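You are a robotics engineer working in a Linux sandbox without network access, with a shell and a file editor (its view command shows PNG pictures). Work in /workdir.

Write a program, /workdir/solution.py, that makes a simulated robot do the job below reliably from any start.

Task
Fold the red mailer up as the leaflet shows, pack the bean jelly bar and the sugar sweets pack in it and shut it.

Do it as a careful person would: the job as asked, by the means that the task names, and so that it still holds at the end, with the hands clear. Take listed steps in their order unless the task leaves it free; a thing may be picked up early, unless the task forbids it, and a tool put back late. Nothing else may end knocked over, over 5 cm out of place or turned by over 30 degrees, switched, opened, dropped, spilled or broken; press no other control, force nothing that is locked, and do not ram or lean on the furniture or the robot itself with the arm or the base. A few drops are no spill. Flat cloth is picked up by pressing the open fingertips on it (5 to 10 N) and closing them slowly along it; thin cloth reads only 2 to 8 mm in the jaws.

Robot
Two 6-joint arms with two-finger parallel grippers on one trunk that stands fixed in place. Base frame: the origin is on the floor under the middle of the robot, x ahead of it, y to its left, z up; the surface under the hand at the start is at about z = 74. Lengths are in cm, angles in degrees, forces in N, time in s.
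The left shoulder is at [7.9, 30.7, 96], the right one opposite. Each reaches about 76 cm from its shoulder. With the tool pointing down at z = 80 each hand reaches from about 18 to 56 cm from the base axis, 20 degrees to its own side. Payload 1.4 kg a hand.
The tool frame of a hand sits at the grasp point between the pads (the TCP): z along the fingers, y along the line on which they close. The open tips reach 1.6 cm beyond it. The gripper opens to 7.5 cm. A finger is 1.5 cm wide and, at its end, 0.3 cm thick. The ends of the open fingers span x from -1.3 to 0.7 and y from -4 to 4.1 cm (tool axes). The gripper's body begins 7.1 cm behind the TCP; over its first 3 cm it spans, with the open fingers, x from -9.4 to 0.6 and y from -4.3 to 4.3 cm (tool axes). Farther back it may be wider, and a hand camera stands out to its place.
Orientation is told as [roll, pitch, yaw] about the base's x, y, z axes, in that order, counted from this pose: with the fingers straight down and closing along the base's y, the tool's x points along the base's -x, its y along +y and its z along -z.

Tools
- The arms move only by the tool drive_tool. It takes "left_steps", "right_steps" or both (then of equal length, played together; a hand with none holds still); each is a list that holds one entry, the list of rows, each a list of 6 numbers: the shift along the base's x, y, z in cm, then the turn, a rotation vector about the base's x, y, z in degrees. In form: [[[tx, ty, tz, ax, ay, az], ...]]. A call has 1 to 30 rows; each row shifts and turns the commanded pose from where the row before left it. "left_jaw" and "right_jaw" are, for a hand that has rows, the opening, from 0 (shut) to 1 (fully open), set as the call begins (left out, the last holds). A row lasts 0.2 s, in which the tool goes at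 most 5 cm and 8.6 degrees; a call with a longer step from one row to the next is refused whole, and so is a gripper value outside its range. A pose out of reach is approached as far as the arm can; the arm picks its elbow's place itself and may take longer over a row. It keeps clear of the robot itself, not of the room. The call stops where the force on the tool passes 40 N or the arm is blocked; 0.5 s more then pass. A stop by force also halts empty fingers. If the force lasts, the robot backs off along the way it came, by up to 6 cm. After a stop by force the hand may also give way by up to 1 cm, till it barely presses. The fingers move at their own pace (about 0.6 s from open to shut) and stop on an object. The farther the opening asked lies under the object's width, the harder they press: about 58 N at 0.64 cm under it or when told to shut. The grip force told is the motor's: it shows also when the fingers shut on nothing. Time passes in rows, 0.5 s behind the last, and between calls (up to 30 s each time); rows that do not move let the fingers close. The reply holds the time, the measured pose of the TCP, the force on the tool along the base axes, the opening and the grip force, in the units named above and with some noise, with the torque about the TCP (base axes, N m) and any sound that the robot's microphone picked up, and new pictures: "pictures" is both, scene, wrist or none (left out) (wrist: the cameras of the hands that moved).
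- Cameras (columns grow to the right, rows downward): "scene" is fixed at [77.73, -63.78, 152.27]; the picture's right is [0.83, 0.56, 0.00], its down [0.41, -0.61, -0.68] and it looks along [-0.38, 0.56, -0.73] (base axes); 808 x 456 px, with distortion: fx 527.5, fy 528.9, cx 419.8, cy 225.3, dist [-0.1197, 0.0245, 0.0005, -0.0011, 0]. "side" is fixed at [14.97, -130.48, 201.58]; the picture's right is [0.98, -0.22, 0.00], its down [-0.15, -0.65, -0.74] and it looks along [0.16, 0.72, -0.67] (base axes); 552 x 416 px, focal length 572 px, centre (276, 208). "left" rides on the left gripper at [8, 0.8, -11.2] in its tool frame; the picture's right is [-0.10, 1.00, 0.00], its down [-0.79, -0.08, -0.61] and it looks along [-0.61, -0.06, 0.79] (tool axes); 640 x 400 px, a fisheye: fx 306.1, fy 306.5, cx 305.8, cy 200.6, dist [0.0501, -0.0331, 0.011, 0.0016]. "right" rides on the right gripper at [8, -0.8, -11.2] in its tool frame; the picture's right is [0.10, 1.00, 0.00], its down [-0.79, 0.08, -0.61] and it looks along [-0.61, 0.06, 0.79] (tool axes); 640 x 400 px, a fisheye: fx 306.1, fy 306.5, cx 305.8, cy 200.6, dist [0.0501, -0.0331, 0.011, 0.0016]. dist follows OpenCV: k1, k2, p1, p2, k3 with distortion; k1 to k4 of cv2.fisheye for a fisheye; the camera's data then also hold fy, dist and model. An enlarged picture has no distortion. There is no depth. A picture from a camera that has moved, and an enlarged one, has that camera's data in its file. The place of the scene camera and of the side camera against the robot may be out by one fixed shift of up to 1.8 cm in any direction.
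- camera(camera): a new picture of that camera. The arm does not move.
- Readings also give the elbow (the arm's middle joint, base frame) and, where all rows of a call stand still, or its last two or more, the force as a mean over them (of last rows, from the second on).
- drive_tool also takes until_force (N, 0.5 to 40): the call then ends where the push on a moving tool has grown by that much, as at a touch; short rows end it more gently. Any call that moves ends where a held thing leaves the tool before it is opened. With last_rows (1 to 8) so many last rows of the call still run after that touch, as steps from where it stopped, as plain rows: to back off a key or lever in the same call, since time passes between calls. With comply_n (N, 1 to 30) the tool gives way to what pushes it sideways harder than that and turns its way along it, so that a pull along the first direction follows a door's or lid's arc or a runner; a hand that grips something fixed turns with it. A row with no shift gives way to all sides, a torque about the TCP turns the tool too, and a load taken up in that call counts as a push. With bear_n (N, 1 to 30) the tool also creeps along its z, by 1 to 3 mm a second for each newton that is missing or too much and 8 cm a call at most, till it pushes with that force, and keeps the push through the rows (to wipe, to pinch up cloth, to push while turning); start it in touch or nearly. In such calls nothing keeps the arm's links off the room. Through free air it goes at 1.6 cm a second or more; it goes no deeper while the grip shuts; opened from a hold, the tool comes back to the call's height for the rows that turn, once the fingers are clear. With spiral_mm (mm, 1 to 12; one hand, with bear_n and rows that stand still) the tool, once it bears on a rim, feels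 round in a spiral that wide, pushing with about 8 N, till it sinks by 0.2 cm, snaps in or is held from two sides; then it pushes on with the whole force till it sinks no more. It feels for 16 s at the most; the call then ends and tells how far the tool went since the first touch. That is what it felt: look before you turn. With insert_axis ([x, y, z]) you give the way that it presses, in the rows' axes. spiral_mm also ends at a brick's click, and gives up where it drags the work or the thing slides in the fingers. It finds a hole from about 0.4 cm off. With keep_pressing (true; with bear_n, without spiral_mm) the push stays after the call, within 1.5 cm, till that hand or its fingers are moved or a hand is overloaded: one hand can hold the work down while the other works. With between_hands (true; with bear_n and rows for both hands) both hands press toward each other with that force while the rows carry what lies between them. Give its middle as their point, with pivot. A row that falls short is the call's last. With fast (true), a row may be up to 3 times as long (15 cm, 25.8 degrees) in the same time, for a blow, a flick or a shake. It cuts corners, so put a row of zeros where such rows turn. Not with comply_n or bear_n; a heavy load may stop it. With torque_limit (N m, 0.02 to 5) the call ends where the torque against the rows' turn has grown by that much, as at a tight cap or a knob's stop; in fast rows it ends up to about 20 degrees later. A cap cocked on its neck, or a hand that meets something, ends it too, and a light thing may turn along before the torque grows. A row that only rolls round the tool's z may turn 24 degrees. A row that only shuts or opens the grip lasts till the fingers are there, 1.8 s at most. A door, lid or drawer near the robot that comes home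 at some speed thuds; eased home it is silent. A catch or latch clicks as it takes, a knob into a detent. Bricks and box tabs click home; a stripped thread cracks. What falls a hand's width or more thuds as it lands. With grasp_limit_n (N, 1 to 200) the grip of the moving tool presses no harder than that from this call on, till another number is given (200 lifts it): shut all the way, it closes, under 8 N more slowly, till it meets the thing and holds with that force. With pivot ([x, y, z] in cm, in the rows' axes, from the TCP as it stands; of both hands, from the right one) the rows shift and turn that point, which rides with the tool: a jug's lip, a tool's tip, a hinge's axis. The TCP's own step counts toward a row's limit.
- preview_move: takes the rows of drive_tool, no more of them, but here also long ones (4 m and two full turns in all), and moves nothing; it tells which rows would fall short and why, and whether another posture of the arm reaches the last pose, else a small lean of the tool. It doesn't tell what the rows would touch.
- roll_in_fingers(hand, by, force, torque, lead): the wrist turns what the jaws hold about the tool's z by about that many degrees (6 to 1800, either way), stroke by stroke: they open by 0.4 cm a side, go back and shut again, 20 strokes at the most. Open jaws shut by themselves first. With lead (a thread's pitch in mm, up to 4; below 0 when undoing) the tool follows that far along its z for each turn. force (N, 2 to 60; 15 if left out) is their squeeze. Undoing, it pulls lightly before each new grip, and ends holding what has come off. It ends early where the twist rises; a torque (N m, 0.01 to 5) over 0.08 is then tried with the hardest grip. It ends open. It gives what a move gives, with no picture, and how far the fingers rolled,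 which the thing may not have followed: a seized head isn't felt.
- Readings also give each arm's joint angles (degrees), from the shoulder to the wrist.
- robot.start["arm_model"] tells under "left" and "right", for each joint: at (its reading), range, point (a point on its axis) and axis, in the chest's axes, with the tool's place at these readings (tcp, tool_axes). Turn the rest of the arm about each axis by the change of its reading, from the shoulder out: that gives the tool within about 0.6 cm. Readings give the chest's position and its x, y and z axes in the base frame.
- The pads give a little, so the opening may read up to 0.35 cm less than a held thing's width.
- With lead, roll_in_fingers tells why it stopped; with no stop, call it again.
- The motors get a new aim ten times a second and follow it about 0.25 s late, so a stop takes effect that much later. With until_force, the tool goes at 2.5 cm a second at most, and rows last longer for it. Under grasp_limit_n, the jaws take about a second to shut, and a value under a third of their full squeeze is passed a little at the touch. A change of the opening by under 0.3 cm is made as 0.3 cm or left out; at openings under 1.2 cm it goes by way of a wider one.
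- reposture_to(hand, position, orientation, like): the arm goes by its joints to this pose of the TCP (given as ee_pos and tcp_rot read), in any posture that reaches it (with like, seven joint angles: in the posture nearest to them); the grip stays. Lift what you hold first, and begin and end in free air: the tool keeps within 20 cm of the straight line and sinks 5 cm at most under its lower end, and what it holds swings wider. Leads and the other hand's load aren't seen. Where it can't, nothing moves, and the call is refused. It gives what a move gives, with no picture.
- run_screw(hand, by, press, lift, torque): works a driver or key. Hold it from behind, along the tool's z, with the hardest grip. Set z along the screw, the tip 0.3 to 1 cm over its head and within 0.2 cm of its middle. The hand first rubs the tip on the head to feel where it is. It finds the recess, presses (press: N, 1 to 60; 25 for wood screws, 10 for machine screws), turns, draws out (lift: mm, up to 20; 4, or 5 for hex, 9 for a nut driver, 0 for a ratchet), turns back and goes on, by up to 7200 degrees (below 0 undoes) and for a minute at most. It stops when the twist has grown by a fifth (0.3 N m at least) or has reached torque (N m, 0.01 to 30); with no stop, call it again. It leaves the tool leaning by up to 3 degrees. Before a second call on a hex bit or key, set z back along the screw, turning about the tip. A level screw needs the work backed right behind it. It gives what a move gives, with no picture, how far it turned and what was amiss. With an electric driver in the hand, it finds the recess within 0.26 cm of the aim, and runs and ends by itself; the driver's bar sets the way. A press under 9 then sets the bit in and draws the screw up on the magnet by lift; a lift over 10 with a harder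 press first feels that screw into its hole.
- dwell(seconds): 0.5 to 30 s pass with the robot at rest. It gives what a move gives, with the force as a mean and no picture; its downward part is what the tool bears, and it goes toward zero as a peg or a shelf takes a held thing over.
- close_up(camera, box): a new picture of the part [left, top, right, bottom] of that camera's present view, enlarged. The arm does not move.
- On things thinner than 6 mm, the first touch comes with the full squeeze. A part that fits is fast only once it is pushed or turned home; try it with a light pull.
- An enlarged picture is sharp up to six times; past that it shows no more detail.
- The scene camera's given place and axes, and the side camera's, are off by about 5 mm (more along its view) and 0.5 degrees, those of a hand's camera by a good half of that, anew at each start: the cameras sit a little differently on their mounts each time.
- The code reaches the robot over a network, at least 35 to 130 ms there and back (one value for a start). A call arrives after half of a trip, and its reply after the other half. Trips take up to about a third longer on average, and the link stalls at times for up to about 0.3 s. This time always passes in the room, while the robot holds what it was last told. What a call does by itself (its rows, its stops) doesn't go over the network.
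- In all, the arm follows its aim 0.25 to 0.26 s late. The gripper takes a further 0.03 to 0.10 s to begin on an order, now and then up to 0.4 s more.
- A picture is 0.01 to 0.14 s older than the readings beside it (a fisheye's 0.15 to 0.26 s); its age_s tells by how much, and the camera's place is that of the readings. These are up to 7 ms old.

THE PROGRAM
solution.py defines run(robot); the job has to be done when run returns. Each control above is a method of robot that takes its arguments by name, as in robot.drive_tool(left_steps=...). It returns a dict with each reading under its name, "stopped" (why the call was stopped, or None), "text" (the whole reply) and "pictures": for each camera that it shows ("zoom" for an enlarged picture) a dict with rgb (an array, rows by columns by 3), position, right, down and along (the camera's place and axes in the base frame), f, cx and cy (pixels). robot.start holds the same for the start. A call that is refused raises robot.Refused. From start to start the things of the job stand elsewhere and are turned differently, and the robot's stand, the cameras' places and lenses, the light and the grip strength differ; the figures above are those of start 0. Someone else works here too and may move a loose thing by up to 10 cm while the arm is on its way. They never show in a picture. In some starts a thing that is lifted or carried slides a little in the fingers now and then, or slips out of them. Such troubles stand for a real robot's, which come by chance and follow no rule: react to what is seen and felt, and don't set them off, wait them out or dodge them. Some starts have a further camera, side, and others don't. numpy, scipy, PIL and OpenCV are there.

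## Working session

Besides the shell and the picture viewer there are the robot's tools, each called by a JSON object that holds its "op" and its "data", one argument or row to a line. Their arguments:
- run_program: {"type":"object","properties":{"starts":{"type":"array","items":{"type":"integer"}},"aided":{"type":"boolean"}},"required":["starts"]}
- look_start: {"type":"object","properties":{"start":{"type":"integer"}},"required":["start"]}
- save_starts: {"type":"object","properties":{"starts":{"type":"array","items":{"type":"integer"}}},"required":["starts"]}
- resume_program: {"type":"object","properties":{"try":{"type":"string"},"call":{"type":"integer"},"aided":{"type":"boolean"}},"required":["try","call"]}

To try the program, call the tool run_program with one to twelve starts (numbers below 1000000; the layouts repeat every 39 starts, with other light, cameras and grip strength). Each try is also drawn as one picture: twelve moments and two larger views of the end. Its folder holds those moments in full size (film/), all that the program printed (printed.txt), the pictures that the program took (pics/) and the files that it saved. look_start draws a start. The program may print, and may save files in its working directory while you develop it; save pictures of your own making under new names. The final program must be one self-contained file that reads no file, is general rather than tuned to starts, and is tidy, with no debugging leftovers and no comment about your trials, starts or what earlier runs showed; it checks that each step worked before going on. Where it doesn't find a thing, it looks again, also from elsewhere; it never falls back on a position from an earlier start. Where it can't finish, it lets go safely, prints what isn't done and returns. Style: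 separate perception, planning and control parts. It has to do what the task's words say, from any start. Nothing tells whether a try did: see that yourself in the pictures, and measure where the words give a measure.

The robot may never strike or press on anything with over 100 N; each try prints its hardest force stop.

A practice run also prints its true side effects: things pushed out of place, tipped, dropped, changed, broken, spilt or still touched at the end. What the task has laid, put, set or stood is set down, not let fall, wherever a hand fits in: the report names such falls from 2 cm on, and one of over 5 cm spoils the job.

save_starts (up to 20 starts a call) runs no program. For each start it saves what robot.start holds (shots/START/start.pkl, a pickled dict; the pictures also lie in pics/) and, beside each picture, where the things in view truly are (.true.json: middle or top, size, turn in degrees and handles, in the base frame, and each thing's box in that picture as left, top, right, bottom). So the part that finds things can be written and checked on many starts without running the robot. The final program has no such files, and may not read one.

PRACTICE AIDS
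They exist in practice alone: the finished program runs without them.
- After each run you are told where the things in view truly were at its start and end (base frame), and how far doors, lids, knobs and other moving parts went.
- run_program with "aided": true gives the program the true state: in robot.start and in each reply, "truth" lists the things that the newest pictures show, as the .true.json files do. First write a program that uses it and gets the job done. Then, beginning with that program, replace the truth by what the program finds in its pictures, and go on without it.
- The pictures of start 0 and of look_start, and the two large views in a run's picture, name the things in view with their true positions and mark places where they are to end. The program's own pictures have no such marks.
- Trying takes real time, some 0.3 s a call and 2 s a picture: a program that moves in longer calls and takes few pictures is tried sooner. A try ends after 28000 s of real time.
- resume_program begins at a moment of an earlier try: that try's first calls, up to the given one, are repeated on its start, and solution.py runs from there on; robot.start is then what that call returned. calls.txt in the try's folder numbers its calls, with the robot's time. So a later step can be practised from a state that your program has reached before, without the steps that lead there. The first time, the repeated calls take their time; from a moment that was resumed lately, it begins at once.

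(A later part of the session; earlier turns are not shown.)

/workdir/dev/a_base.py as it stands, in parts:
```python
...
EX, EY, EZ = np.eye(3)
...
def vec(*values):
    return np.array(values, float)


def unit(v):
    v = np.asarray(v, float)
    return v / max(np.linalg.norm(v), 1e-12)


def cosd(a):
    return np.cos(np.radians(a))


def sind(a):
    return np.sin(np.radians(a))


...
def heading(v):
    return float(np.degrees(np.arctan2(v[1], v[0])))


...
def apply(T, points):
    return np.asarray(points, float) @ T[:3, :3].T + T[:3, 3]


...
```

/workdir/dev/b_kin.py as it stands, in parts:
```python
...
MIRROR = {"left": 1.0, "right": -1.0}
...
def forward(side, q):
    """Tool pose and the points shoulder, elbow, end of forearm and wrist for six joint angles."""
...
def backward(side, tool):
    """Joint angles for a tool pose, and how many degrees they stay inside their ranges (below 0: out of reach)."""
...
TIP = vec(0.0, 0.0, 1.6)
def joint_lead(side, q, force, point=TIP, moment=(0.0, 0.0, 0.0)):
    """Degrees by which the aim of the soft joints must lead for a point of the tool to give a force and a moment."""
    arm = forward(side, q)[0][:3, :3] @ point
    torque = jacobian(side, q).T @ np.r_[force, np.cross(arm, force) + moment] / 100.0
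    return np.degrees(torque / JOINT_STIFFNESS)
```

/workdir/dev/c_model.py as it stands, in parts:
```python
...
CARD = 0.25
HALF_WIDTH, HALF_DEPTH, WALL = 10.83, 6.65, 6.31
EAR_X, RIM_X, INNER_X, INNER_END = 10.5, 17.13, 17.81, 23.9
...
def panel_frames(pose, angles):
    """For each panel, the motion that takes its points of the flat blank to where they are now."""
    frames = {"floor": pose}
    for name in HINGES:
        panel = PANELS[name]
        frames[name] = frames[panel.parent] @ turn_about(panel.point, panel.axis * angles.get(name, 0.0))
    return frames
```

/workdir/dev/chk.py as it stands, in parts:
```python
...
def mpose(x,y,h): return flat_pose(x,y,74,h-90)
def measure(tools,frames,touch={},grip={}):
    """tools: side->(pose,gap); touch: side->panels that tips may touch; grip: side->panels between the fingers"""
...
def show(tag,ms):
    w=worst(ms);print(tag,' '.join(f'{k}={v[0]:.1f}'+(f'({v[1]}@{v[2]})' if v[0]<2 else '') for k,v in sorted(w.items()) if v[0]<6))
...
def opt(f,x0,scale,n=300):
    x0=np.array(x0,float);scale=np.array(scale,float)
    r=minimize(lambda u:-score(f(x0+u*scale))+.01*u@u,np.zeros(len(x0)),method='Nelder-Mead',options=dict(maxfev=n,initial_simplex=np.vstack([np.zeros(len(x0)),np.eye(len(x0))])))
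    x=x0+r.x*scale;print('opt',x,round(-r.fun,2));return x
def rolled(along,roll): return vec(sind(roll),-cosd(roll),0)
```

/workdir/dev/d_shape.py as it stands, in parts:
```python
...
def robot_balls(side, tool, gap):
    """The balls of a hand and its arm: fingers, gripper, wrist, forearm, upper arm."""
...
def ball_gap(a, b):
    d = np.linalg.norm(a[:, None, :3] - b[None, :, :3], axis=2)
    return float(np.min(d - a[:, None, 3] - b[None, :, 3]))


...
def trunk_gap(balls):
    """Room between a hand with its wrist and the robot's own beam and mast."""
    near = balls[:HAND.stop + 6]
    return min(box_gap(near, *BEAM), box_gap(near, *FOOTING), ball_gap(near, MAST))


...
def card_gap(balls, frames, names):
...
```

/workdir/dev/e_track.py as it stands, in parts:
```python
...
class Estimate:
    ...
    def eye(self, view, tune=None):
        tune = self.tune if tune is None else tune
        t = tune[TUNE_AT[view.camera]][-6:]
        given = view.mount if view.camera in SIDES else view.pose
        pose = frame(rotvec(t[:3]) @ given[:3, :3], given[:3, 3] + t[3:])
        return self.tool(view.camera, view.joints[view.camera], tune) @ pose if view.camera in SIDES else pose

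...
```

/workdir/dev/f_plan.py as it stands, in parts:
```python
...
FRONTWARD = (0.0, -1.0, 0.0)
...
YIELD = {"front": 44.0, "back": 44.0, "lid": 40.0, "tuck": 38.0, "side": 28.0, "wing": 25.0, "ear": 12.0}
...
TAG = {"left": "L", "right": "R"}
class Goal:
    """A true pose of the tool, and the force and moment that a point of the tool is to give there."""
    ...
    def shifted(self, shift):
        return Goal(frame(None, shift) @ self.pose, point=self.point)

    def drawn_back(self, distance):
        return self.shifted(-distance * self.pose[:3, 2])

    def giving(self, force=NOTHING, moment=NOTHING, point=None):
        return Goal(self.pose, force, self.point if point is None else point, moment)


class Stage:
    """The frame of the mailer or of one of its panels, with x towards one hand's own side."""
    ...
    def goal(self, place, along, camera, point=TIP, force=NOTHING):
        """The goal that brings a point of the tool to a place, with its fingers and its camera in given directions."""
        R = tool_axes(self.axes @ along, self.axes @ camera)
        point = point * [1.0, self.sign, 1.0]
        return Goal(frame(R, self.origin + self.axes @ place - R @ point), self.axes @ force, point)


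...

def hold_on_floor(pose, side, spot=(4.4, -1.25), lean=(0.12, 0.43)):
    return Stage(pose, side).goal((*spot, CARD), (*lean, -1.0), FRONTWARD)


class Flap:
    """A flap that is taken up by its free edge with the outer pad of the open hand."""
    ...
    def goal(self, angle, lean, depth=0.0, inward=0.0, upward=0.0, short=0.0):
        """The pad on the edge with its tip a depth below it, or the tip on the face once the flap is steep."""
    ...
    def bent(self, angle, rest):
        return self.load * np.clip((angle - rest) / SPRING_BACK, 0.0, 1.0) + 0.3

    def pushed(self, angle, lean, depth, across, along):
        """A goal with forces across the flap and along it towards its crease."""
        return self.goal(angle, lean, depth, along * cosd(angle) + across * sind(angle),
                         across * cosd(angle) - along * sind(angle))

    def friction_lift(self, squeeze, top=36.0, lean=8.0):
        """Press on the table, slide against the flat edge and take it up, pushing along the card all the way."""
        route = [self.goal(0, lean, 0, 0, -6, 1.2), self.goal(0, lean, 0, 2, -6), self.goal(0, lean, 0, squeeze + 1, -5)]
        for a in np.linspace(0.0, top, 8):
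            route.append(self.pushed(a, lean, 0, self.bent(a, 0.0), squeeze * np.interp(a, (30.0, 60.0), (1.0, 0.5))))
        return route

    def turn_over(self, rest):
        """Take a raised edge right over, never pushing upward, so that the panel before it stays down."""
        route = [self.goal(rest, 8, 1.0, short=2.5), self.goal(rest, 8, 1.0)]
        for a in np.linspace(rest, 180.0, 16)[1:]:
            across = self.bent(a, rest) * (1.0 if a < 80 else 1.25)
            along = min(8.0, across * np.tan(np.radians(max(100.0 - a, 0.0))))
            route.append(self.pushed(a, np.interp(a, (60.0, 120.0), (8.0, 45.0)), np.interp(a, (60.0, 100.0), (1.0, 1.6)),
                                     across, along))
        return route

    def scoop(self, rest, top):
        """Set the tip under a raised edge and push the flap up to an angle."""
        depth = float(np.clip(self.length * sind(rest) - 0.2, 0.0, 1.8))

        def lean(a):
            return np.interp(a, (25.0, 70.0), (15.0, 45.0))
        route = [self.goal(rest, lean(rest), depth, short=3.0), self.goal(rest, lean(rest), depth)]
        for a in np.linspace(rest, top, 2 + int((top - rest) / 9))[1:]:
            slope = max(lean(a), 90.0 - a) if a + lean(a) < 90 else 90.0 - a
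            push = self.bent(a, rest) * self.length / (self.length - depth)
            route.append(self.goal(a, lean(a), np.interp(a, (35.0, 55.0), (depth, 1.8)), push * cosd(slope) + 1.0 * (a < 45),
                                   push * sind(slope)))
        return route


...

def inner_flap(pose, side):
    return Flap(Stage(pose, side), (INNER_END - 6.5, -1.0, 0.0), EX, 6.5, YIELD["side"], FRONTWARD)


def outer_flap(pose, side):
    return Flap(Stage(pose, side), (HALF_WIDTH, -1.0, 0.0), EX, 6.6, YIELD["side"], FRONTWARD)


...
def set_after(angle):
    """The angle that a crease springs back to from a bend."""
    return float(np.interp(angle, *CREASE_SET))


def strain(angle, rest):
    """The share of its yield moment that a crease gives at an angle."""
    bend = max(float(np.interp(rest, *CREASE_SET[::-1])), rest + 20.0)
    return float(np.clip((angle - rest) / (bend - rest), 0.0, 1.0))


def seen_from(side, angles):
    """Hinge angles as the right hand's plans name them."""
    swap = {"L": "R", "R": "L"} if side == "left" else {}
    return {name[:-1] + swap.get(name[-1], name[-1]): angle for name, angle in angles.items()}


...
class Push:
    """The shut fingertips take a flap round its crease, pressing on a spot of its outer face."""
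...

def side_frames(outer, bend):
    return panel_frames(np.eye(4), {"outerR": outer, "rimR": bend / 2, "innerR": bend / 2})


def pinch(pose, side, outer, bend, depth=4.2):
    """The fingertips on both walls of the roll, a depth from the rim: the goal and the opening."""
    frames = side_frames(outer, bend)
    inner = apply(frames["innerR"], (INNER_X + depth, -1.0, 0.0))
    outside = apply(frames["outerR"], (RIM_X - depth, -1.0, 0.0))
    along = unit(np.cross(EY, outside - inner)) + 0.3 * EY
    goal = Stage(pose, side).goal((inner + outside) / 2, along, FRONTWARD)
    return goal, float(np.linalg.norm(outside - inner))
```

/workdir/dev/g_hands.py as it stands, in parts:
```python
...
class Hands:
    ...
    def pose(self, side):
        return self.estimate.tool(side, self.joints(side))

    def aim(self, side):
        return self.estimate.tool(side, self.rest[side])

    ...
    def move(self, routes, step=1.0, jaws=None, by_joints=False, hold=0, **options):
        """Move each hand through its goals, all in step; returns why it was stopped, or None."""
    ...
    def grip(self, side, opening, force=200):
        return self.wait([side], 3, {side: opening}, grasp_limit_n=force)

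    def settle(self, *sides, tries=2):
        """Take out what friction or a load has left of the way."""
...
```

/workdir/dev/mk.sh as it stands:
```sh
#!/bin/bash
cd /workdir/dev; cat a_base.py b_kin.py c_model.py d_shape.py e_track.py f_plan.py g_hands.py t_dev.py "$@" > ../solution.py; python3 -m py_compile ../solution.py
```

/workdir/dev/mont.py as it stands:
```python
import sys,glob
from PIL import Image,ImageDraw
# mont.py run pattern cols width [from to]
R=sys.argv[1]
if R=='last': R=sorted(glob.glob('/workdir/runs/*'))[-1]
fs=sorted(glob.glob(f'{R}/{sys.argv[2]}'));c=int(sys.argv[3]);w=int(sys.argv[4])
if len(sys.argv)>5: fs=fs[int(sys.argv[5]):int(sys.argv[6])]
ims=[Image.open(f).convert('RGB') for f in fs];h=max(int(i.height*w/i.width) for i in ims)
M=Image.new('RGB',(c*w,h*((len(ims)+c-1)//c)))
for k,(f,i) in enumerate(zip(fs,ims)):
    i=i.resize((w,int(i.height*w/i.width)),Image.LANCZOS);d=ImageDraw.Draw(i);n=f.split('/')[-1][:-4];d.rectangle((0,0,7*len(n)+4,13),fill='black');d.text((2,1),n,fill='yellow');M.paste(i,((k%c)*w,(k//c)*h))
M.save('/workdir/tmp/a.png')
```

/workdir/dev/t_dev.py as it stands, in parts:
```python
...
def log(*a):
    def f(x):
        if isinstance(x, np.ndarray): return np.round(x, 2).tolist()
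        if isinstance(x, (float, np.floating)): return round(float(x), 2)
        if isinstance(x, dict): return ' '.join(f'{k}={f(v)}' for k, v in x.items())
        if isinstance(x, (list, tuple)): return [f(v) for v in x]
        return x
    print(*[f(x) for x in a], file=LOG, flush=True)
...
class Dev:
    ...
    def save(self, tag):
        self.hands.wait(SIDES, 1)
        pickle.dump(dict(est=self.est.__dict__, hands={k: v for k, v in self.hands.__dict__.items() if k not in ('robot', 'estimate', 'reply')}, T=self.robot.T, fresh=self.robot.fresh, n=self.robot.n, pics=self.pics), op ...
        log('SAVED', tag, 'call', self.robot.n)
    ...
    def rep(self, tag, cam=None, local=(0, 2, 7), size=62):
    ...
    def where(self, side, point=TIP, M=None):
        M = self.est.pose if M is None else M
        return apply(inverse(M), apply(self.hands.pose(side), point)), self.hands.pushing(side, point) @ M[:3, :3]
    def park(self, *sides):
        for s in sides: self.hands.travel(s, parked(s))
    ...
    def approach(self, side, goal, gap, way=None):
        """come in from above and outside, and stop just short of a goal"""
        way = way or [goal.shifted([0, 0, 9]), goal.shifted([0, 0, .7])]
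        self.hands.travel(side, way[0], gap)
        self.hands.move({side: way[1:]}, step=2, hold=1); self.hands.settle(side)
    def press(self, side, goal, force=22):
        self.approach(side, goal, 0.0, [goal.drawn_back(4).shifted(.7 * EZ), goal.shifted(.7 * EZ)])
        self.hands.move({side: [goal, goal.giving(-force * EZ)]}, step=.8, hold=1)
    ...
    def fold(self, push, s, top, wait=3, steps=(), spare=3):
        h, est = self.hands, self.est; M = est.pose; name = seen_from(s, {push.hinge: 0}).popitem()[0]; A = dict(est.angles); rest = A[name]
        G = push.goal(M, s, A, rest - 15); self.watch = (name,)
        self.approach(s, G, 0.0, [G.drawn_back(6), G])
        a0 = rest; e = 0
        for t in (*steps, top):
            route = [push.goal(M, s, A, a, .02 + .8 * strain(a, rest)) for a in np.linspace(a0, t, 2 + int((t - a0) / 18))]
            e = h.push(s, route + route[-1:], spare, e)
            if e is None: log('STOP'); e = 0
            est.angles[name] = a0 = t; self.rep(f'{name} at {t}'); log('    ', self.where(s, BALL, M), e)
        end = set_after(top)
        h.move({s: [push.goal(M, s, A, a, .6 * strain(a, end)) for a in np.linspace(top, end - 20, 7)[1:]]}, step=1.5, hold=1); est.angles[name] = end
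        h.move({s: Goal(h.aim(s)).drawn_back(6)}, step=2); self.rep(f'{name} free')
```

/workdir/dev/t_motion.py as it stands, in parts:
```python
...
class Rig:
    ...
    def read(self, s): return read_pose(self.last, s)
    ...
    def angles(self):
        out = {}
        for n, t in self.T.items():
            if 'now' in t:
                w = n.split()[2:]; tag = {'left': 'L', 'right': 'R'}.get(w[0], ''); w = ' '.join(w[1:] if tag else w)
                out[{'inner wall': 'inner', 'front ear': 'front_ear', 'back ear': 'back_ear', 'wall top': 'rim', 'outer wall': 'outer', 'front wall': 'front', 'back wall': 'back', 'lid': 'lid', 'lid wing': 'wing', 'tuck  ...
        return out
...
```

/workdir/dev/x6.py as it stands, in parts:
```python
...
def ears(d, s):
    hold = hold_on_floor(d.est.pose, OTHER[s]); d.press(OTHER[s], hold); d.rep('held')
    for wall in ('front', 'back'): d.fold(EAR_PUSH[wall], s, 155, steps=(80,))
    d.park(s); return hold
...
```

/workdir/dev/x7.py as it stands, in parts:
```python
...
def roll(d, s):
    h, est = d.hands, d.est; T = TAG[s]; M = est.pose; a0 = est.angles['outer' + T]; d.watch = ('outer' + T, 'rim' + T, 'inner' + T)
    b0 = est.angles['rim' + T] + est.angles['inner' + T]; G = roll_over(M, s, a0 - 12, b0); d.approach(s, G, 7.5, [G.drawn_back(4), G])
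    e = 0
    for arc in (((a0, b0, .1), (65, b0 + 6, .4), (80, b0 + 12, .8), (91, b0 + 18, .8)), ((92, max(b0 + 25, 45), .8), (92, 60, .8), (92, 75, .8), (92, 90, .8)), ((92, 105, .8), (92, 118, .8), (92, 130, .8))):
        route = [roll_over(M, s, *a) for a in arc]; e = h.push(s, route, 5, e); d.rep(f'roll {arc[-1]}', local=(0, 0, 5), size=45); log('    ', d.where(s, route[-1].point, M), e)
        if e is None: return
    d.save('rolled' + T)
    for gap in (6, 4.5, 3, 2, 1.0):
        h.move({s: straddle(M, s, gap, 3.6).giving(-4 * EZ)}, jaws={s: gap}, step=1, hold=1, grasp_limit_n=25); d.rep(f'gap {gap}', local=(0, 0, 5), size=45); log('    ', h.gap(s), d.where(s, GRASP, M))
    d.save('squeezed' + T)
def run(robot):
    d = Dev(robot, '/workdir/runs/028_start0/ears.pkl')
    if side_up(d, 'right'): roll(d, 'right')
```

```bash
cd /workdir; cat > tmp/p3.py <<'E'
exec(open('/workdir/dev/chk.py').read())
M=mpose(39,0,0);EARS=dict(front_earR=84,front_earL=84,back_earR=84,back_earL=84)
HB=robot_balls('left',hold_on_floor(M,'left').pose,0)
def route(hinge,touched,spot,p,lo,hi=96):
    P=Push(hinge,spot,1,[(lo,*p[:3]),(hi,*p[3:6])],touched);ms=[]
    for a in (lo,65,80,hi):
        base=dict(front=70,back=65,lid=9,**EARS);F=panel_frames(M,{**base,hinge:a});G=P.goal(M,'right',base,a)
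        ms.append(measure({'right':(G.pose,0)},F,{},{'right':[touched]}));ms[-1]['hands']=(ball_gap(robot_balls('right',G.pose,0),HB)/2,'')
        ms[-1]['face']=((G.pose[:3,2]@F[touched][:3,2]+.3)*8,'')
        ms[-1]['lidhold']=(card_gap(HB,F,['lid','tuck','wingL']),'')
        if a==lo: ms.append(measure({'right':(G.drawn_back(6).pose,0)},panel_frames(M,{**base,hinge:lo+12})))
    return ms
for hinge,touched,spot,p in (('front','front',(4.5,-10.7),[-.5,.6,-60,-.4,.4,-60]),('back','wingR',(12.3,17.5),[-1.4,-.2,-30,-1.2,-.2,-30]),('back','wingR',(13,20),[-1.4,-.2,-30,-1.2,-.2,-30])):
    f=lambda x:route(hinge,touched,spot,x,48)
    x=opt(f,p,[.3,.3,30]*2,300);show(hinge,f(x))
E
python3 tmp/p3.py
```

```text
opt [ -0.28   0.53 -64.44  -0.32   0.45 -39.31] 0.1
front face=0.5(@0) hands=1.5(@0) lidhold=5.8 rcard=0.9(front_earR:21@0) rslack=1.0(@1) rtrunk=0.9(@0)
opt [ -1.59  -0.01 -43.54  -1.2   -0.21 -30.31] -1.12
back face=0.1(@0) hands=5.3 lidhold=-1.1(@4) rcard=2.0(wingR:28@2) rslack=0.5(@1)
opt [ -1.52  -0.09 -85.59  -1.19  -0.2  -30.98] -1.14
back face=0.3(@0) hands=4.9 lidhold=-1.1(@4) rcard=3.7 rslack=0.6(@1)
```

```bash
cd /workdir/dev; python3 - <<'E'
s=open('f_plan.py').read()
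i=s.index('    def turn_over(');j=s.index('    def scoop(')
s=s[:i]+s[j:]
i=s.index('def inner_flap(');j=s.index('def outer_flap(')
s=s[:i]+'''def side_flap(pose, side):
    return Flap(Stage(pose, side), (HALF_WIDTH, -1.0, 0.0), EX, INNER_END - HALF_WIDTH, YIELD["side"], FRONTWARD)


def inner_flap(pose, side, rise=0.0):
    return Flap(Stage(pose, side), (RIM_X, -1.0, rise), EX, INNER_END - RIM_X, YIELD["side"], FRONTWARD)


def turn_over(pose, side, rest):
    """Take the raised inner wall right over the outer one. Pushing level bends the first of the two creases."""
    route = [inner_flap(pose, side).goal(rest, 8, 1.0, short=short) for short in (2.5, 0.0)]
    for a in np.linspace(rest, 172.0, 16)[1:]:
        flap = inner_flap(pose, side, np.interp(a, (rest, rest + 20.0, 90.0, 130.0), (0.0, 1.3, 1.3, 0.4)))
        depth = np.interp(a, (60.0, 110.0), (1.0, 2.6))
        across = flap.bent(a, rest) * np.interp(a, (75.0, 110.0), (1.0, 1.5))
        along = min(7.0, across * np.tan(np.radians(max(95.0 - a, 0.0))))
        route.append(flap.pushed(a, np.interp(a, (60.0, 120.0), (8.0, 45.0)), depth, across, along))
    return route


'''+s[j:]
s=s.replace('''def side_frames(outer, bend):
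    return panel_frames(np.eye(4), {"outerR": outer, "rimR": bend / 2, "innerR": bend / 2})
''','''WALL_PUSH = {
    "front": Push("front", (4.5, -10.7), YIELD["front"], [(48, -0.28, 0.53, -60), (96, -0.32, 0.45, -42)]),
    "back": Push("back", (12.3, 17.5), YIELD["back"], [(48, -1.55, -0.05, -45), (96, -1.2, -0.2, -30)], "wingR")}


def side_frames(outer, bend):
    return panel_frames(np.eye(4), {"outerR": outer, "rimR": bend * 0.6, "innerR": bend * 0.4})
''')
open('f_plan.py','w').write(s)
s=open('t_dev.py').read()
s=s.replace("end = set_after(top)\n","end = max(set_after(top), rest + 8)\n")
open('t_dev.py','w').write(s)
E
cat > x9.py <<'E'
def edge_angle(est, s, hinge):
    edge = apply(panel_frames(np.eye(4), seen_from(s, est.angles))['innerR'], (INNER_END, 0, 0)); return heading([edge[0] - hinge, edge[2]])
def crease_roll(d, s):
    h, est = d.hands, d.est; T = TAG[s]; d.watch = ('outer' + T, 'rim' + T, 'inner' + T); M = est.pose
    flap = side_flap(M, s)
    for squeeze in (8, 9):
        route = flap.friction_lift(squeeze)
        d.approach(s, route[0], 7.5)
        h.move({s: route[:3]}, step=.5, hold=1)
        h.move({s: route[3:]}, step=.6, hold=1); d.rep('lifted'); log('    ', d.where(s, route[-1].point, M))
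        h.move({s: [flap.goal(26, 8, 0, 4, 0), flap.goal(16, 8, 0, short=2)]}, step=1, hold=1); est.angles['rim' + T] = 22; d.rep('free')
        rest = edge_angle(est, s, RIM_X)
        if rest > 12: break
        h.move({s: route[0].shifted([0, 0, 8])}, step=1)
    else: return False
    route = turn_over(M, s, rest); flap = inner_flap(M, s)
    h.move({s: route[0]}, step=1.5)
    for part in (route[1:6], route[6:9], route[9:13], route[13:]):
        h.move({s: part}, step=1.0, hold=2); d.rep('turn'); log('    ', d.where(s, route[-1].point, M))
    h.move({s: [flap.pushed(a, 45, 2.6, 6 * strain(a, 95), 0) for a in (160, 140, 120, 100, 85)] + [flap.goal(85, 45, 2.6).drawn_back(3)]}, step=1.5); d.rep('free')
    return True
def lift_roll(d, s):
    h, est = d.hands, d.est; T = TAG[s]; M = est.pose; flap = outer_flap(M, s)
    route = flap.friction_lift(6.5, 48, 25)
    h.move({s: [route[0].shifted(4 * EZ).drawn_back(1), route[0].shifted(.7 * EZ)]}, step=2, hold=1); h.settle(s)
    h.move({s: route[:3]}, step=.5, hold=1); h.move({s: route[3:]}, step=.6, hold=1); d.rep('lifted'); log('    ', d.where(s, route[-1].point, M))
    h.move({s: [flap.goal(34, 25, 0, 3, 0), flap.goal(22, 25, 0, short=2)]}, step=1, hold=1); d.rep('free')
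def close_side(d, s):
    h, est = d.hands, d.est; T = TAG[s]; M = est.pose; flap = outer_flap(M, s); Z = dict(local=(0, 0, 5), size=45)
    route = flap.scoop(est.angles['outer' + T], 80)
    h.move({s: route[0]}, step=1.5); h.move({s: route[1:]}, step=1.0, hold=2); d.rep('raised', **Z); log('    ', d.where(s, route[-1].point, M))
    for outer, bend in ((80, 104), (82, 120), (84, 136), (86, 148), (88, 160), (90, 172), (90, 182)):
        G, gap = pinch(M, s, outer, bend)
        h.move({s: G.giving(2 * G.pose[:3, 2] + M[:3, 0] * 3 * MIRROR[s])}, jaws={s: gap + .4 * (bend < 110)}, step=1, hold=1, grasp_limit_n=25); d.rep(f'pinch {outer} {bend} {gap:.1f}', **Z); log('    ', h.gap(s), d.where(s, TIP, M))
    h.grip(s, 0, 58); d.rep('hard', **Z); log('    ', h.gap(s))
    d.save('squeezed' + T)
    h.grip(s, 3); h.move({s: Goal(h.aim(s)).drawn_back(7)}, step=1.5); d.park(s); d.rep('free', **Z)
def run(robot):
    d = Dev(robot, '/workdir/runs/028_start0/ears.pkl')
    d.press('left', hold_on_floor(d.est.pose, 'left')); d.rep('held')
    d.fold(WALL_PUSH['front'], 'right', 92); d.fold(WALL_PUSH['back'], 'right', 90); d.park('right'); d.save('nudged')
    if crease_roll(d, 'right'): lift_roll(d, 'right'); d.save('creased'); close_side(d, 'right')
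E
./mk.sh x9.py; cd ..; python3 tmp/dry.py 0
```

```text
15 {'rslack': -1.5} ['move:953', 'travel:1017', 'approach:1143', 'fold:1172']
16 {'rslack': -0.6} ['move:953', 'approach:1144', 'fold:1172', 'run:1222']
17 {'rslack': 0.0} ['move:953', 'push:1007', 'fold:1176', 'run:1222']
22 {'rslack': -0.4} ['move:953', 'fold:1180', 'run:1222']
23 {'rslack': -1.6} ['move:953', 'fold:1181', 'run:1222']
25 {'rslack': -1.3} ['move:953', 'travel:1017', 'park:1130', 'run:1222']
63 {'hands': 0.6} ['move:953', 'close_side:1215', 'run:1223']
65 {'hands': -1.0} ['move:953', 'close_side:1215', 'run:1223']
67 {'hands': -3.0} ['move:953', 'close_side:1215', 'run:1223']
69 {'hands': -3.0} ['wait:1021', 'grip:1024', 'close_side:1216', 'run:1223']
71 {'hands': -1.0} ['wait:1021', 'save:1105', 'close_side:1217', 'run:1223']
72 {'hands': -3.0} ['wait:1021', 'grip:1024', 'close_side:1218', 'run:1223']
73 {'hands': -2.8} ['move:953', 'close_side:1218', 'run:1223']
74 {'hands': -0.4} ['move:953', 'travel:1017', 'park:1130', 'close_side:1218']
calls 76 rows 367
```

```bash
cd /workdir; cat > tmp/p4.py <<'E'
exec(open('/workdir/dev/chk.py').read())
M=mpose(39,0,0);EARS=dict(front_earR=88,front_earL=84,back_earR=88,back_earL=84)
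def pin(outer,bend,ly,bear,y):
    frames = side_frames(outer, bend);depth=4.2
    inner = apply(frames["innerR"], (INNER_X + depth, y, 0.0)); outside = apply(frames["outerR"], (RIM_X - depth, y, 0.0))
    along = unit(np.cross(EY, outside - inner)) + ly * EY
    return Stage(M,'right').goal((inner + outside) / 2, along, FRONTWARD).pose, float(np.linalg.norm(outside - inner))
def hf(h):
    H=Stage(M,'left').goal((h[0],h[1],CARD),(h[2],h[3],-1),rolled(0,h[4])).pose
    ms=[measure({'left':(H,0)},panel_frames(M,dict(front=f,back=b,lid=9,**EARS,**k)),{'left':['floor']}) for f,b,k in ((70,65,{}),(90,88,{}),(88,88,dict(outerL=90,rimL=90,innerL=90)))]
    ms+=[{'cmd':(trunk_gap(robot_balls('left',forward('left',backward('left',H)[0]+joint_lead('left',backward('left',H)[0],-22*EZ))[0],0))-.5,'')}]
    for o,b in ((80,104),(86,148),(90,182)):
        T,g=pin(o,b,h[5],0,h[6]);F=panel_frames(M,dict(front=88,back=88,lid=9,**EARS,outerR=o,rimR=b*.6,innerR=b*.4))
        ms.append(measure({'right':(T,g)},F,{},{'right':['outerR','innerR','rimR','front_earR','back_earR']}));ms[-1]['hands']=(ball_gap(robot_balls('right',T,g),robot_balls('left',H,0))/2,'')
    return ms
show('old',hf([4.5,-.5,-.2,.33,0,.3,-1]))
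h=opt(hf,[4.5,-1,-.15,.45,0,.3,-1],[.3,1,.2,.2,15,.15,1],500);show('hold',hf(h))
A=dict(front=70,back=59,lid=6);G=WALL_PUSH['back'].goal(M,'right',A,44)
for g in (G,G.drawn_back(6),G.shifted([0,-6,0]),G.shifted([0,-4,4])): print(backward('right',g.pose),g.pose[:3,3])
E
python3 tmp/p4.py
```

```text
old cmd=2.9 hands=-0.2(@6) lcard=-1.1(tuck:48@1) rcard=-1.0(tuck:48@6) rslack=5.1 rtable=5.6
opt [  4.14  -0.8   -0.15   0.42 -21.15   0.77  -1.15] 0.26
hold cmd=1.7(@3) hands=0.9(@6) lcard=1.1(innerL:11@2) ltable=5.9 ltrunk=5.8 rcard=1.0(front:28@6) rslack=2.6 rtable=4.8 rtrunk=2.9
(array([ 1.85, 78.06, 37.53, 64.4 , 32.81, 30.03]), 4.029912429841751) [ 54.19 -13.27  81.73]
(array([-3.64, 86.18, 13.76, 88.49, 33.22, 19.99]), -3.1749843434844394) [ 54.35 -18.31  84.98]
(array([-4.69, 89.81, 13.76, 86.45, 33.39, 18.09]), -3.146452952316423) [ 54.19 -19.27  81.73]
(array([-2.51, 83.03, 18.38, 85.32, 33.07, 22.02]), -1.2904279989869494) [ 54.19 -17.27  85.73]
```

```bash
cd /workdir/dev; python3 - <<'E'
s=open('f_plan.py').read()
i=s.index('WALL_PUSH = {');j=s.index('def side_frames(')
s=s[:i]+'''def ear_grip(pose, side, wall, angle, ear):
    """A grip on the upper corner of an ear, by which its wall is drawn upright."""
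    frames = panel_frames(np.eye(4), {wall: angle, wall + "_earR": ear})
    place = apply(frames[wall + "_earR"], (14.9, 10.9 if wall == "back" else -10.9, CARD / 2))
    return Stage(pose, side).goal(place, (0.0, 0.7 if wall == "back" else 0.45, -1.0), FRONTWARD, vec(-0.3, 0.0, 0.6))


'''+s[j:]
s=s.replace("unit(np.cross(EY, outside - inner)) + 0.3 * EY","unit(np.cross(EY, outside - inner)) + np.interp(bend, (110.0, 170.0), (0.3, 0.75)) * EY")
s=s.replace('''def hold_on_floor(pose, side, spot=(4.4, -1.25), lean=(0.12, 0.43)):
    return Stage(pose, side).goal((*spot, CARD), (*lean, -1.0), FRONTWARD)''','''def hold_on_floor(pose, side):
    return Stage(pose, side).goal((4.15, -0.8, CARD), (-0.15, 0.42, -1.0), (-0.36, -0.93, 0.0))''')
open('f_plan.py','w').write(s)
s=open('x9.py').read()
s=s.replace("def run(robot):","""def draw_up(d, s, wall):
    h, est = d.hands, d.est; M = est.pose; name = wall + '_ear' + TAG[s]; a0, e0 = est.angles[wall], est.angles[name]; d.watch = (wall, name)
    G = ear_grip(M, s, wall, a0, e0); d.approach(s, G, 3.0, [G.drawn_back(5), G]); h.grip(s, 0, 15); log('gap', h.gap(s))
    way = M[:3, 1] * (1 if wall == 'front' else -1)
    h.move({s: [ear_grip(M, s, wall, a0 + (92 - a0) * u, e0 + (90 - e0) * u).giving(3.5 * u * (way - .7 * EZ)) for u in (.3, .6, 1)]}, step=.6, hold=2); d.rep('drawn', local=(0, 0, 5), size=45); log('    ', d.where(s, vec(-.3, 0, .6), M))
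    G = ear_grip(M, s, wall, 80, 86); h.move({s: G}, step=.6); h.grip(s, 3); h.move({s: G.drawn_back(5)}, step=1.5); d.rep('free')
def run(robot):""").replace("d.fold(WALL_PUSH['front'], 'right', 92); d.fold(WALL_PUSH['back'], 'right', 90)","draw_up(d, 'right', 'front'); draw_up(d, 'right', 'back')")
open('x9.py','w').write(s)
E
./mk.sh x9.py; cd ..; python3 tmp/dry.py 0
```

```text
65 {'hands': 0.4} ['move:955', 'close_side:1217', 'run:1231']
67 {'hands': 0.4} ['wait:1023', 'grip:1026', 'close_side:1218', 'run:1231']
69 {'hands': 1.2} ['wait:1023', 'save:1107', 'close_side:1219', 'run:1231']
70 {'hands': 0.4} ['wait:1023', 'grip:1026', 'close_side:1220', 'run:1231']
71 {'hands': 0.8} ['move:955', 'close_side:1220', 'run:1231']
calls 74 rows 356
```

```bash
cd /workdir/dev; python3 - <<'E'
s=open('f_plan.py').read()
i=s.index('def pinch(')
s=s[:i]+'''def pinch(pose, side, outer, bend):
    """One fingertip on the inner wall and the other pad on the top of the outer wall: the goal and the opening."""
    frames = side_frames(outer, bend)
    tip = apply(frames["innerR"], (INNER_X + 4.3, -1.0, 0.0))
    lean = np.interp(bend, (104.0, 130.0), (26.0, 0.0))
    along, across = vec(-sind(lean), 0.0, -cosd(lean)), vec(cosd(lean), 0.0, -sind(lean))
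    wall = apply(frames["outerR"], np.linspace((HALF_WIDTH, -1.0, 0.0), (RIM_X, -1.0, 0.0), 30)) - tip
    gap = float(np.max(wall[wall @ along < 0] @ across))
    along[1] = np.interp(bend, (110.0, 170.0), (0.3, 0.75))
    return Stage(pose, side).goal(tip + across * gap / 2, along, FRONTWARD, force=(-3.5, 0.0, -2.5)), gap
'''
open('f_plan.py','w').write(s)
s=open('x9.py').read()
s=s.replace("G.giving(2 * G.pose[:3, 2] + M[:3, 0] * 3 * MIRROR[s])","G")
open('x9.py','w').write(s)
E
./mk.sh x9.py; cd ..; python3 tmp/dry.py 0; grep pinch tmp/log.txt
```

```text
72 {'rslack': 0.9} ['move:957', 'travel:1021', 'park:1134', 'close_side:1222']
calls 74 rows 351
```

{"op": "resume_program", "data": {
  "try": "028_start0",
  "call": 218,
  "aided": true
}}

```text
start 0: the program ran to its end; ended at 449 s after 78 calls; force stops 1, the hardest at 40 N; side effects: gift is still touched; picture: runs/034_start0/film.png
truly, at the start (base frame, cm): red mailer middle [33.7, -12.4, 74.1], turned -80.0 degrees; bean jelly bar middle [48.9, 19.3, 74.9], turned 72.0 degrees; red mailer inside top [34.1, -12.3, 74.3], turned -80.0 degrees; sugar sweets pack middle [55.3, -33.0, 74.9], turned 94.0 degrees; red mailer right inner wall middle [37.3, -33.0, 74.1], turned to 0.0 degrees (shut 90.0, open 0.0); red mailer right front ear middle [26.5, -27.4, 74.1], turned to -0.0 degrees (shut 90.0, open 0.0); red mailer right wall top middle [36.7, -29.6, 74.1], turned to 0.0 degrees (shut 90.0, open 0.0); red mailer right outer wall middle [36.1, -26.2, 74.1], turned to 0.0 degrees (shut 90.0, open 0.0); red mailer left inner wall middle [30.0, 8.2, 74.1], turned to 0.0 degrees (shut 90.0, open 0.0); red mailer left wall top middle [30.6, 4.8, 74.1], turned to 0.0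 degrees (shut 90.0, open 0.0); red mailer right back ear middle [45.5, -24.0, 74.1], turned to 0.0 degrees (shut 90.0, open 0.0); red mailer left outer wall middle [31.2, 1.4, 74.1], turned to 0.0 degrees (shut 90.0, open 0.0); red mailer left back ear middle [40.9, 2.5, 74.1], turned to 0.0 degrees (shut 90.0, open 0.0); red mailer front wall middle [24.0, -14.1, 74.1], turned to 0.0 degrees (shut 90.0, open 0.0)
truly, at the end (base frame, cm): red mailer middle [40.5, 1.2, 74.1], turned -90.0 degrees; bean jelly bar middle [51.8, 28.6, 74.9], turned 83.0 degrees; red mailer inside top [40.9, 1.2, 74.3], turned -90.0 degrees; sugar sweets pack middle [55.3, -33.0, 74.9], turned 94.0 degrees; red mailer front wall middle [33.0, 1.1, 77.2], turned to 74.4 degrees (shut 90.0, open 0.0); red mailer left front ear middle [35.8, 12.0, 77.9], turned to 82.5 degrees (shut 90.0, open 0.0); red mailer back wall middle [48.0, 1.2, 77.2], turned to 74.3 degrees (shut 90.0, open 0.0); red mailer left back ear middle [45.0, 12.0, 77.9], turned to 85.1 degrees (shut 90.0, open 0.0); red mailer left outer wall middle [40.4, 15.2, 74.2], turned to 0.0 degrees (shut 90.0, open 0.0); red mailer right front ear middle [36.0, -9.8, 77.9], turned to 80.9 degrees (shut 90.0, open 0.0); red mailer left wall top middle [40.4, 18.7, 74.2], turned to -0.1 degrees (shut 90.0, open 0.0); red mailer right back ear middle [45.2, -9.7, 77.9], turned to 81.6 degrees (shut 90.0, open 0.0); red mailer right outer wall middle [40.6, -11.7, 76.5], turned to 48.9 degrees (shut 90.0, open 0.0); red mailer right inner wall middle [40.6, -11.1, 81.4], turned to 40.5 degrees (shut 90.0, open 0.0); red mailer lid middle [49.9, 1.3, 86.6], turned to 6.1 degrees (shut 90.0, open 0.0); red mailer right wall top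 middle [40.6, -13.7, 79.2], turned to 54.5 degrees (shut 90.0, open 0.0)
truly, parts that move: red mailer right inner wall turns from 90 (shut) to 0 (open) degrees: 0 at the start, -0.8 to 80.4 on the way, 40.5 at the end; red mailer right front ear turns from 90 (shut) to 0 (open) degrees: -0 at the start, -0 to 115.9 on the way, 80.9 at the end; red mailer right wall top turns from 90 (shut) to 0 (open) degrees: 0 at the start, 0 to 156 on the way, 54.5 at the end; red mailer right outer wall turns from 90 (shut) to 0 (open) degrees: 0 at the start, 0 to 97 on the way, 48.9 at the end; red mailer left inner wall turns from 90 (shut) to 0 (open) degrees: 0 at the start, 0 to 0 on the way, 0 at the end; red mailer left wall top turns from 90 (shut) to 0 (open) degrees: 0 at the start, -0.1 to 0 on the way, -0.1 at the end; red mailer right back ear turns from 90 (shut) to 0 (open) degrees: 0 at the start, 0 to 116.1 on the way, 81.6 at the end; red mailer left outer wall turns from 90 (shut) to 0 (open) degrees: 0 at the start, 0 to 0.6 on the way, 0 at the end
```

```bash
cd /workdir; cat runs/034_start0/log.txt; python3 dev/mont.py last 'pics/*zoom.png' 4 400 14 26
```

```text
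[224] held: [38.9, -0.4, 74.0, -0.5, 0.0] front=66.1 back=59.0 lid=5.8 front_earR=83.5 back_earR=82.3 front_earL=82.9 back_earL=85.5
gap 0.27
[229] drawn: [38.9, -0.5, 74.0, -0.5, 0.0] front=87.4 front_earR=90.4
     [[10.58, -2.17, 4.21], [0.1, 3.76, -2.42]]
[233] free: [38.9, -0.5, 74.0, -0.5, 0.0] front=76.4 front_earR=83.5
gap 0.24
[239] drawn: [38.9, -0.5, 74.0, -0.6, 0.0] back=74.1 back_earR=91.0
     [[10.58, 3.52, 5.32], [-1.0, -5.04, -4.34]]
[243] free: [38.8, -0.5, 74.0, -1.1, 0.0] back_earR=82.4
SAVED nudged call 245
[250] lifted: [38.8, -0.5, 74.0, -1.1, 0.0] rimR=14.7
     [[17.87, -0.44, 7.5], [-0.51, -0.19, -1.65]]
[252] free: [38.8, -0.5, 74.0, -1.1, 0.0] 
[255] turn: [38.8, -0.5, 74.0, -1.1, 0.0] outerR=12.3 rimR=47.5 innerR=12.2
     [[18.79, -0.96, 6.0], [-1.52, 0.43, 1.03]]
[257] turn: [38.8, -0.5, 74.0, -1.1, 0.0] outerR=15.4 rimR=76.0
     [[16.02, -0.97, 6.64], [-2.48, -0.04, -0.72]]
[259] turn: [38.8, -0.5, 74.0, -1.1, 0.0] outerR=-0.0 rimR=130.7
     [[13.47, -0.87, 3.58], [-1.23, -0.41, -2.0]]
[261] turn: [38.8, -0.5, 74.0, -1.1, 0.0] front_earR=105.3 back_earR=104.6 rimR=156.0 innerR=17.4
     [[12.8, -0.79, 1.21], [-0.54, -0.2, -6.77]]
[263] free: [38.8, -0.5, 74.0, -1.1, 0.0] front_earR=83.5 back_earR=82.4 rimR=84.8 innerR=4.8
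[269] lifted: [38.8, -0.5, 74.0, -1.1, 0.0] front=73.7 back=71.7 outerR=53.7
     [[14.36, -0.73, 5.38], [-4.9, -0.24, -1.18]]
[271] free: [38.8, -0.5, 74.0, -1.1, 0.0] outerR=23.5
SAVED creased call 272
[275] raised: [38.8, -0.5, 74.0, -1.0, 0.0] front=72.0 front_earR=107.3 back_earR=107.4 outerR=91.6 rimR=61.7
     [[10.75, -1.11, 5.58], [-3.99, -0.05, 0.24]]
[277] pinch 80 104 5.1: [38.8, -0.5, 74.0, -1.1, 0.0] front=73.5 back=73.3 front_earR=115.9 back_earR=116.1 outerR=96.8 rimR=54.3 innerR=14.1
     5.54 [[8.19, -1.13, 6.67], [-2.95, 1.19, -6.67]]
[279] pinch 82 120 4.6: [38.8, -0.5, 74.0, -1.1, 0.0] rimR=40.6 innerR=43.4
     4.51 [[8.2, -1.12, 6.63], [-3.83, 2.73, -11.55]]
[281] pinch 84 136 4.2: [38.8, -0.5, 74.0, -1.1, 0.0] front_earR=113.4 back_earR=113.6 rimR=29.5 innerR=61.9
     4.08 [[8.15, -1.11, 6.74], [-3.47, 5.51, -16.19]]
[283] pinch 86 148 3.4: [38.8, -0.5, 74.0, -1.0, 0.0] front_earR=111.0 back_earR=111.2 rimR=18.4 innerR=76.0
     3.86 [[8.24, -1.09, 6.67], [-4.99, 9.58, -24.54]]
[285] pinch 88 160 2.5: [38.8, -0.5, 74.0, -1.0, 0.0] rimR=15.1 innerR=80.4
     3.78 [[8.46, -1.13, 6.32], [-5.69, 12.76, -28.27]]
  [286] stops so far: 1, the hardest at 40 N
  [286] stopped in row 2 (left hand): the force on the tool passed its limit at 40 N (the readings are from after the stop); the commanded pose is now the measured one
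[287] pinch 90 172 1.5: [39.3, 0.1, 74.0, -0.0, 0.0] back_earR=104.8 outerR=94.3 rimR=35.3 innerR=55.2
     2.89 [[8.29, -0.3, 7.23], [0.0, 0.0, 0.0]]
  [288] stops so far: 1, the hardest at 40 N
[289] pinch 90 182 0.7: [40.6, 1.3, 74.0, 1.0, 0.0] front_earR=108.2 back_earR=107.7 rimR=33.1 innerR=59.1
     0.76 [[5.37, 4.0, 7.25], [1.49, -3.93, -6.03]]
  [290] stops so far: 2, the hardest at 40 N
  [290] stopped in row 3 (right hand): the arm was blocked (hand on something outside); the commanded pose is now the measured one
[291] hard: [40.6, 1.3, 74.0, 1.0, 0.0] front_earR=94.6 back_earR=93.7 outerR=73.4 rimR=51.6 innerR=48.8
     0.0
  [292] stops so far: 2, the hardest at 40 N
SAVED squeezedR call 292
  [293] stops so far: 2, the hardest at 40 N
  [294] stops so far: 2, the hardest at 40 N
  [295] stops so far: 2, the hardest at 40 N
[296] free: [40.5, 1.2, 74.0, 0.5, 0.0] front_earR=80.9 back_earR=81.6 outerR=48.9 rimR=54.5 innerR=40.5
```

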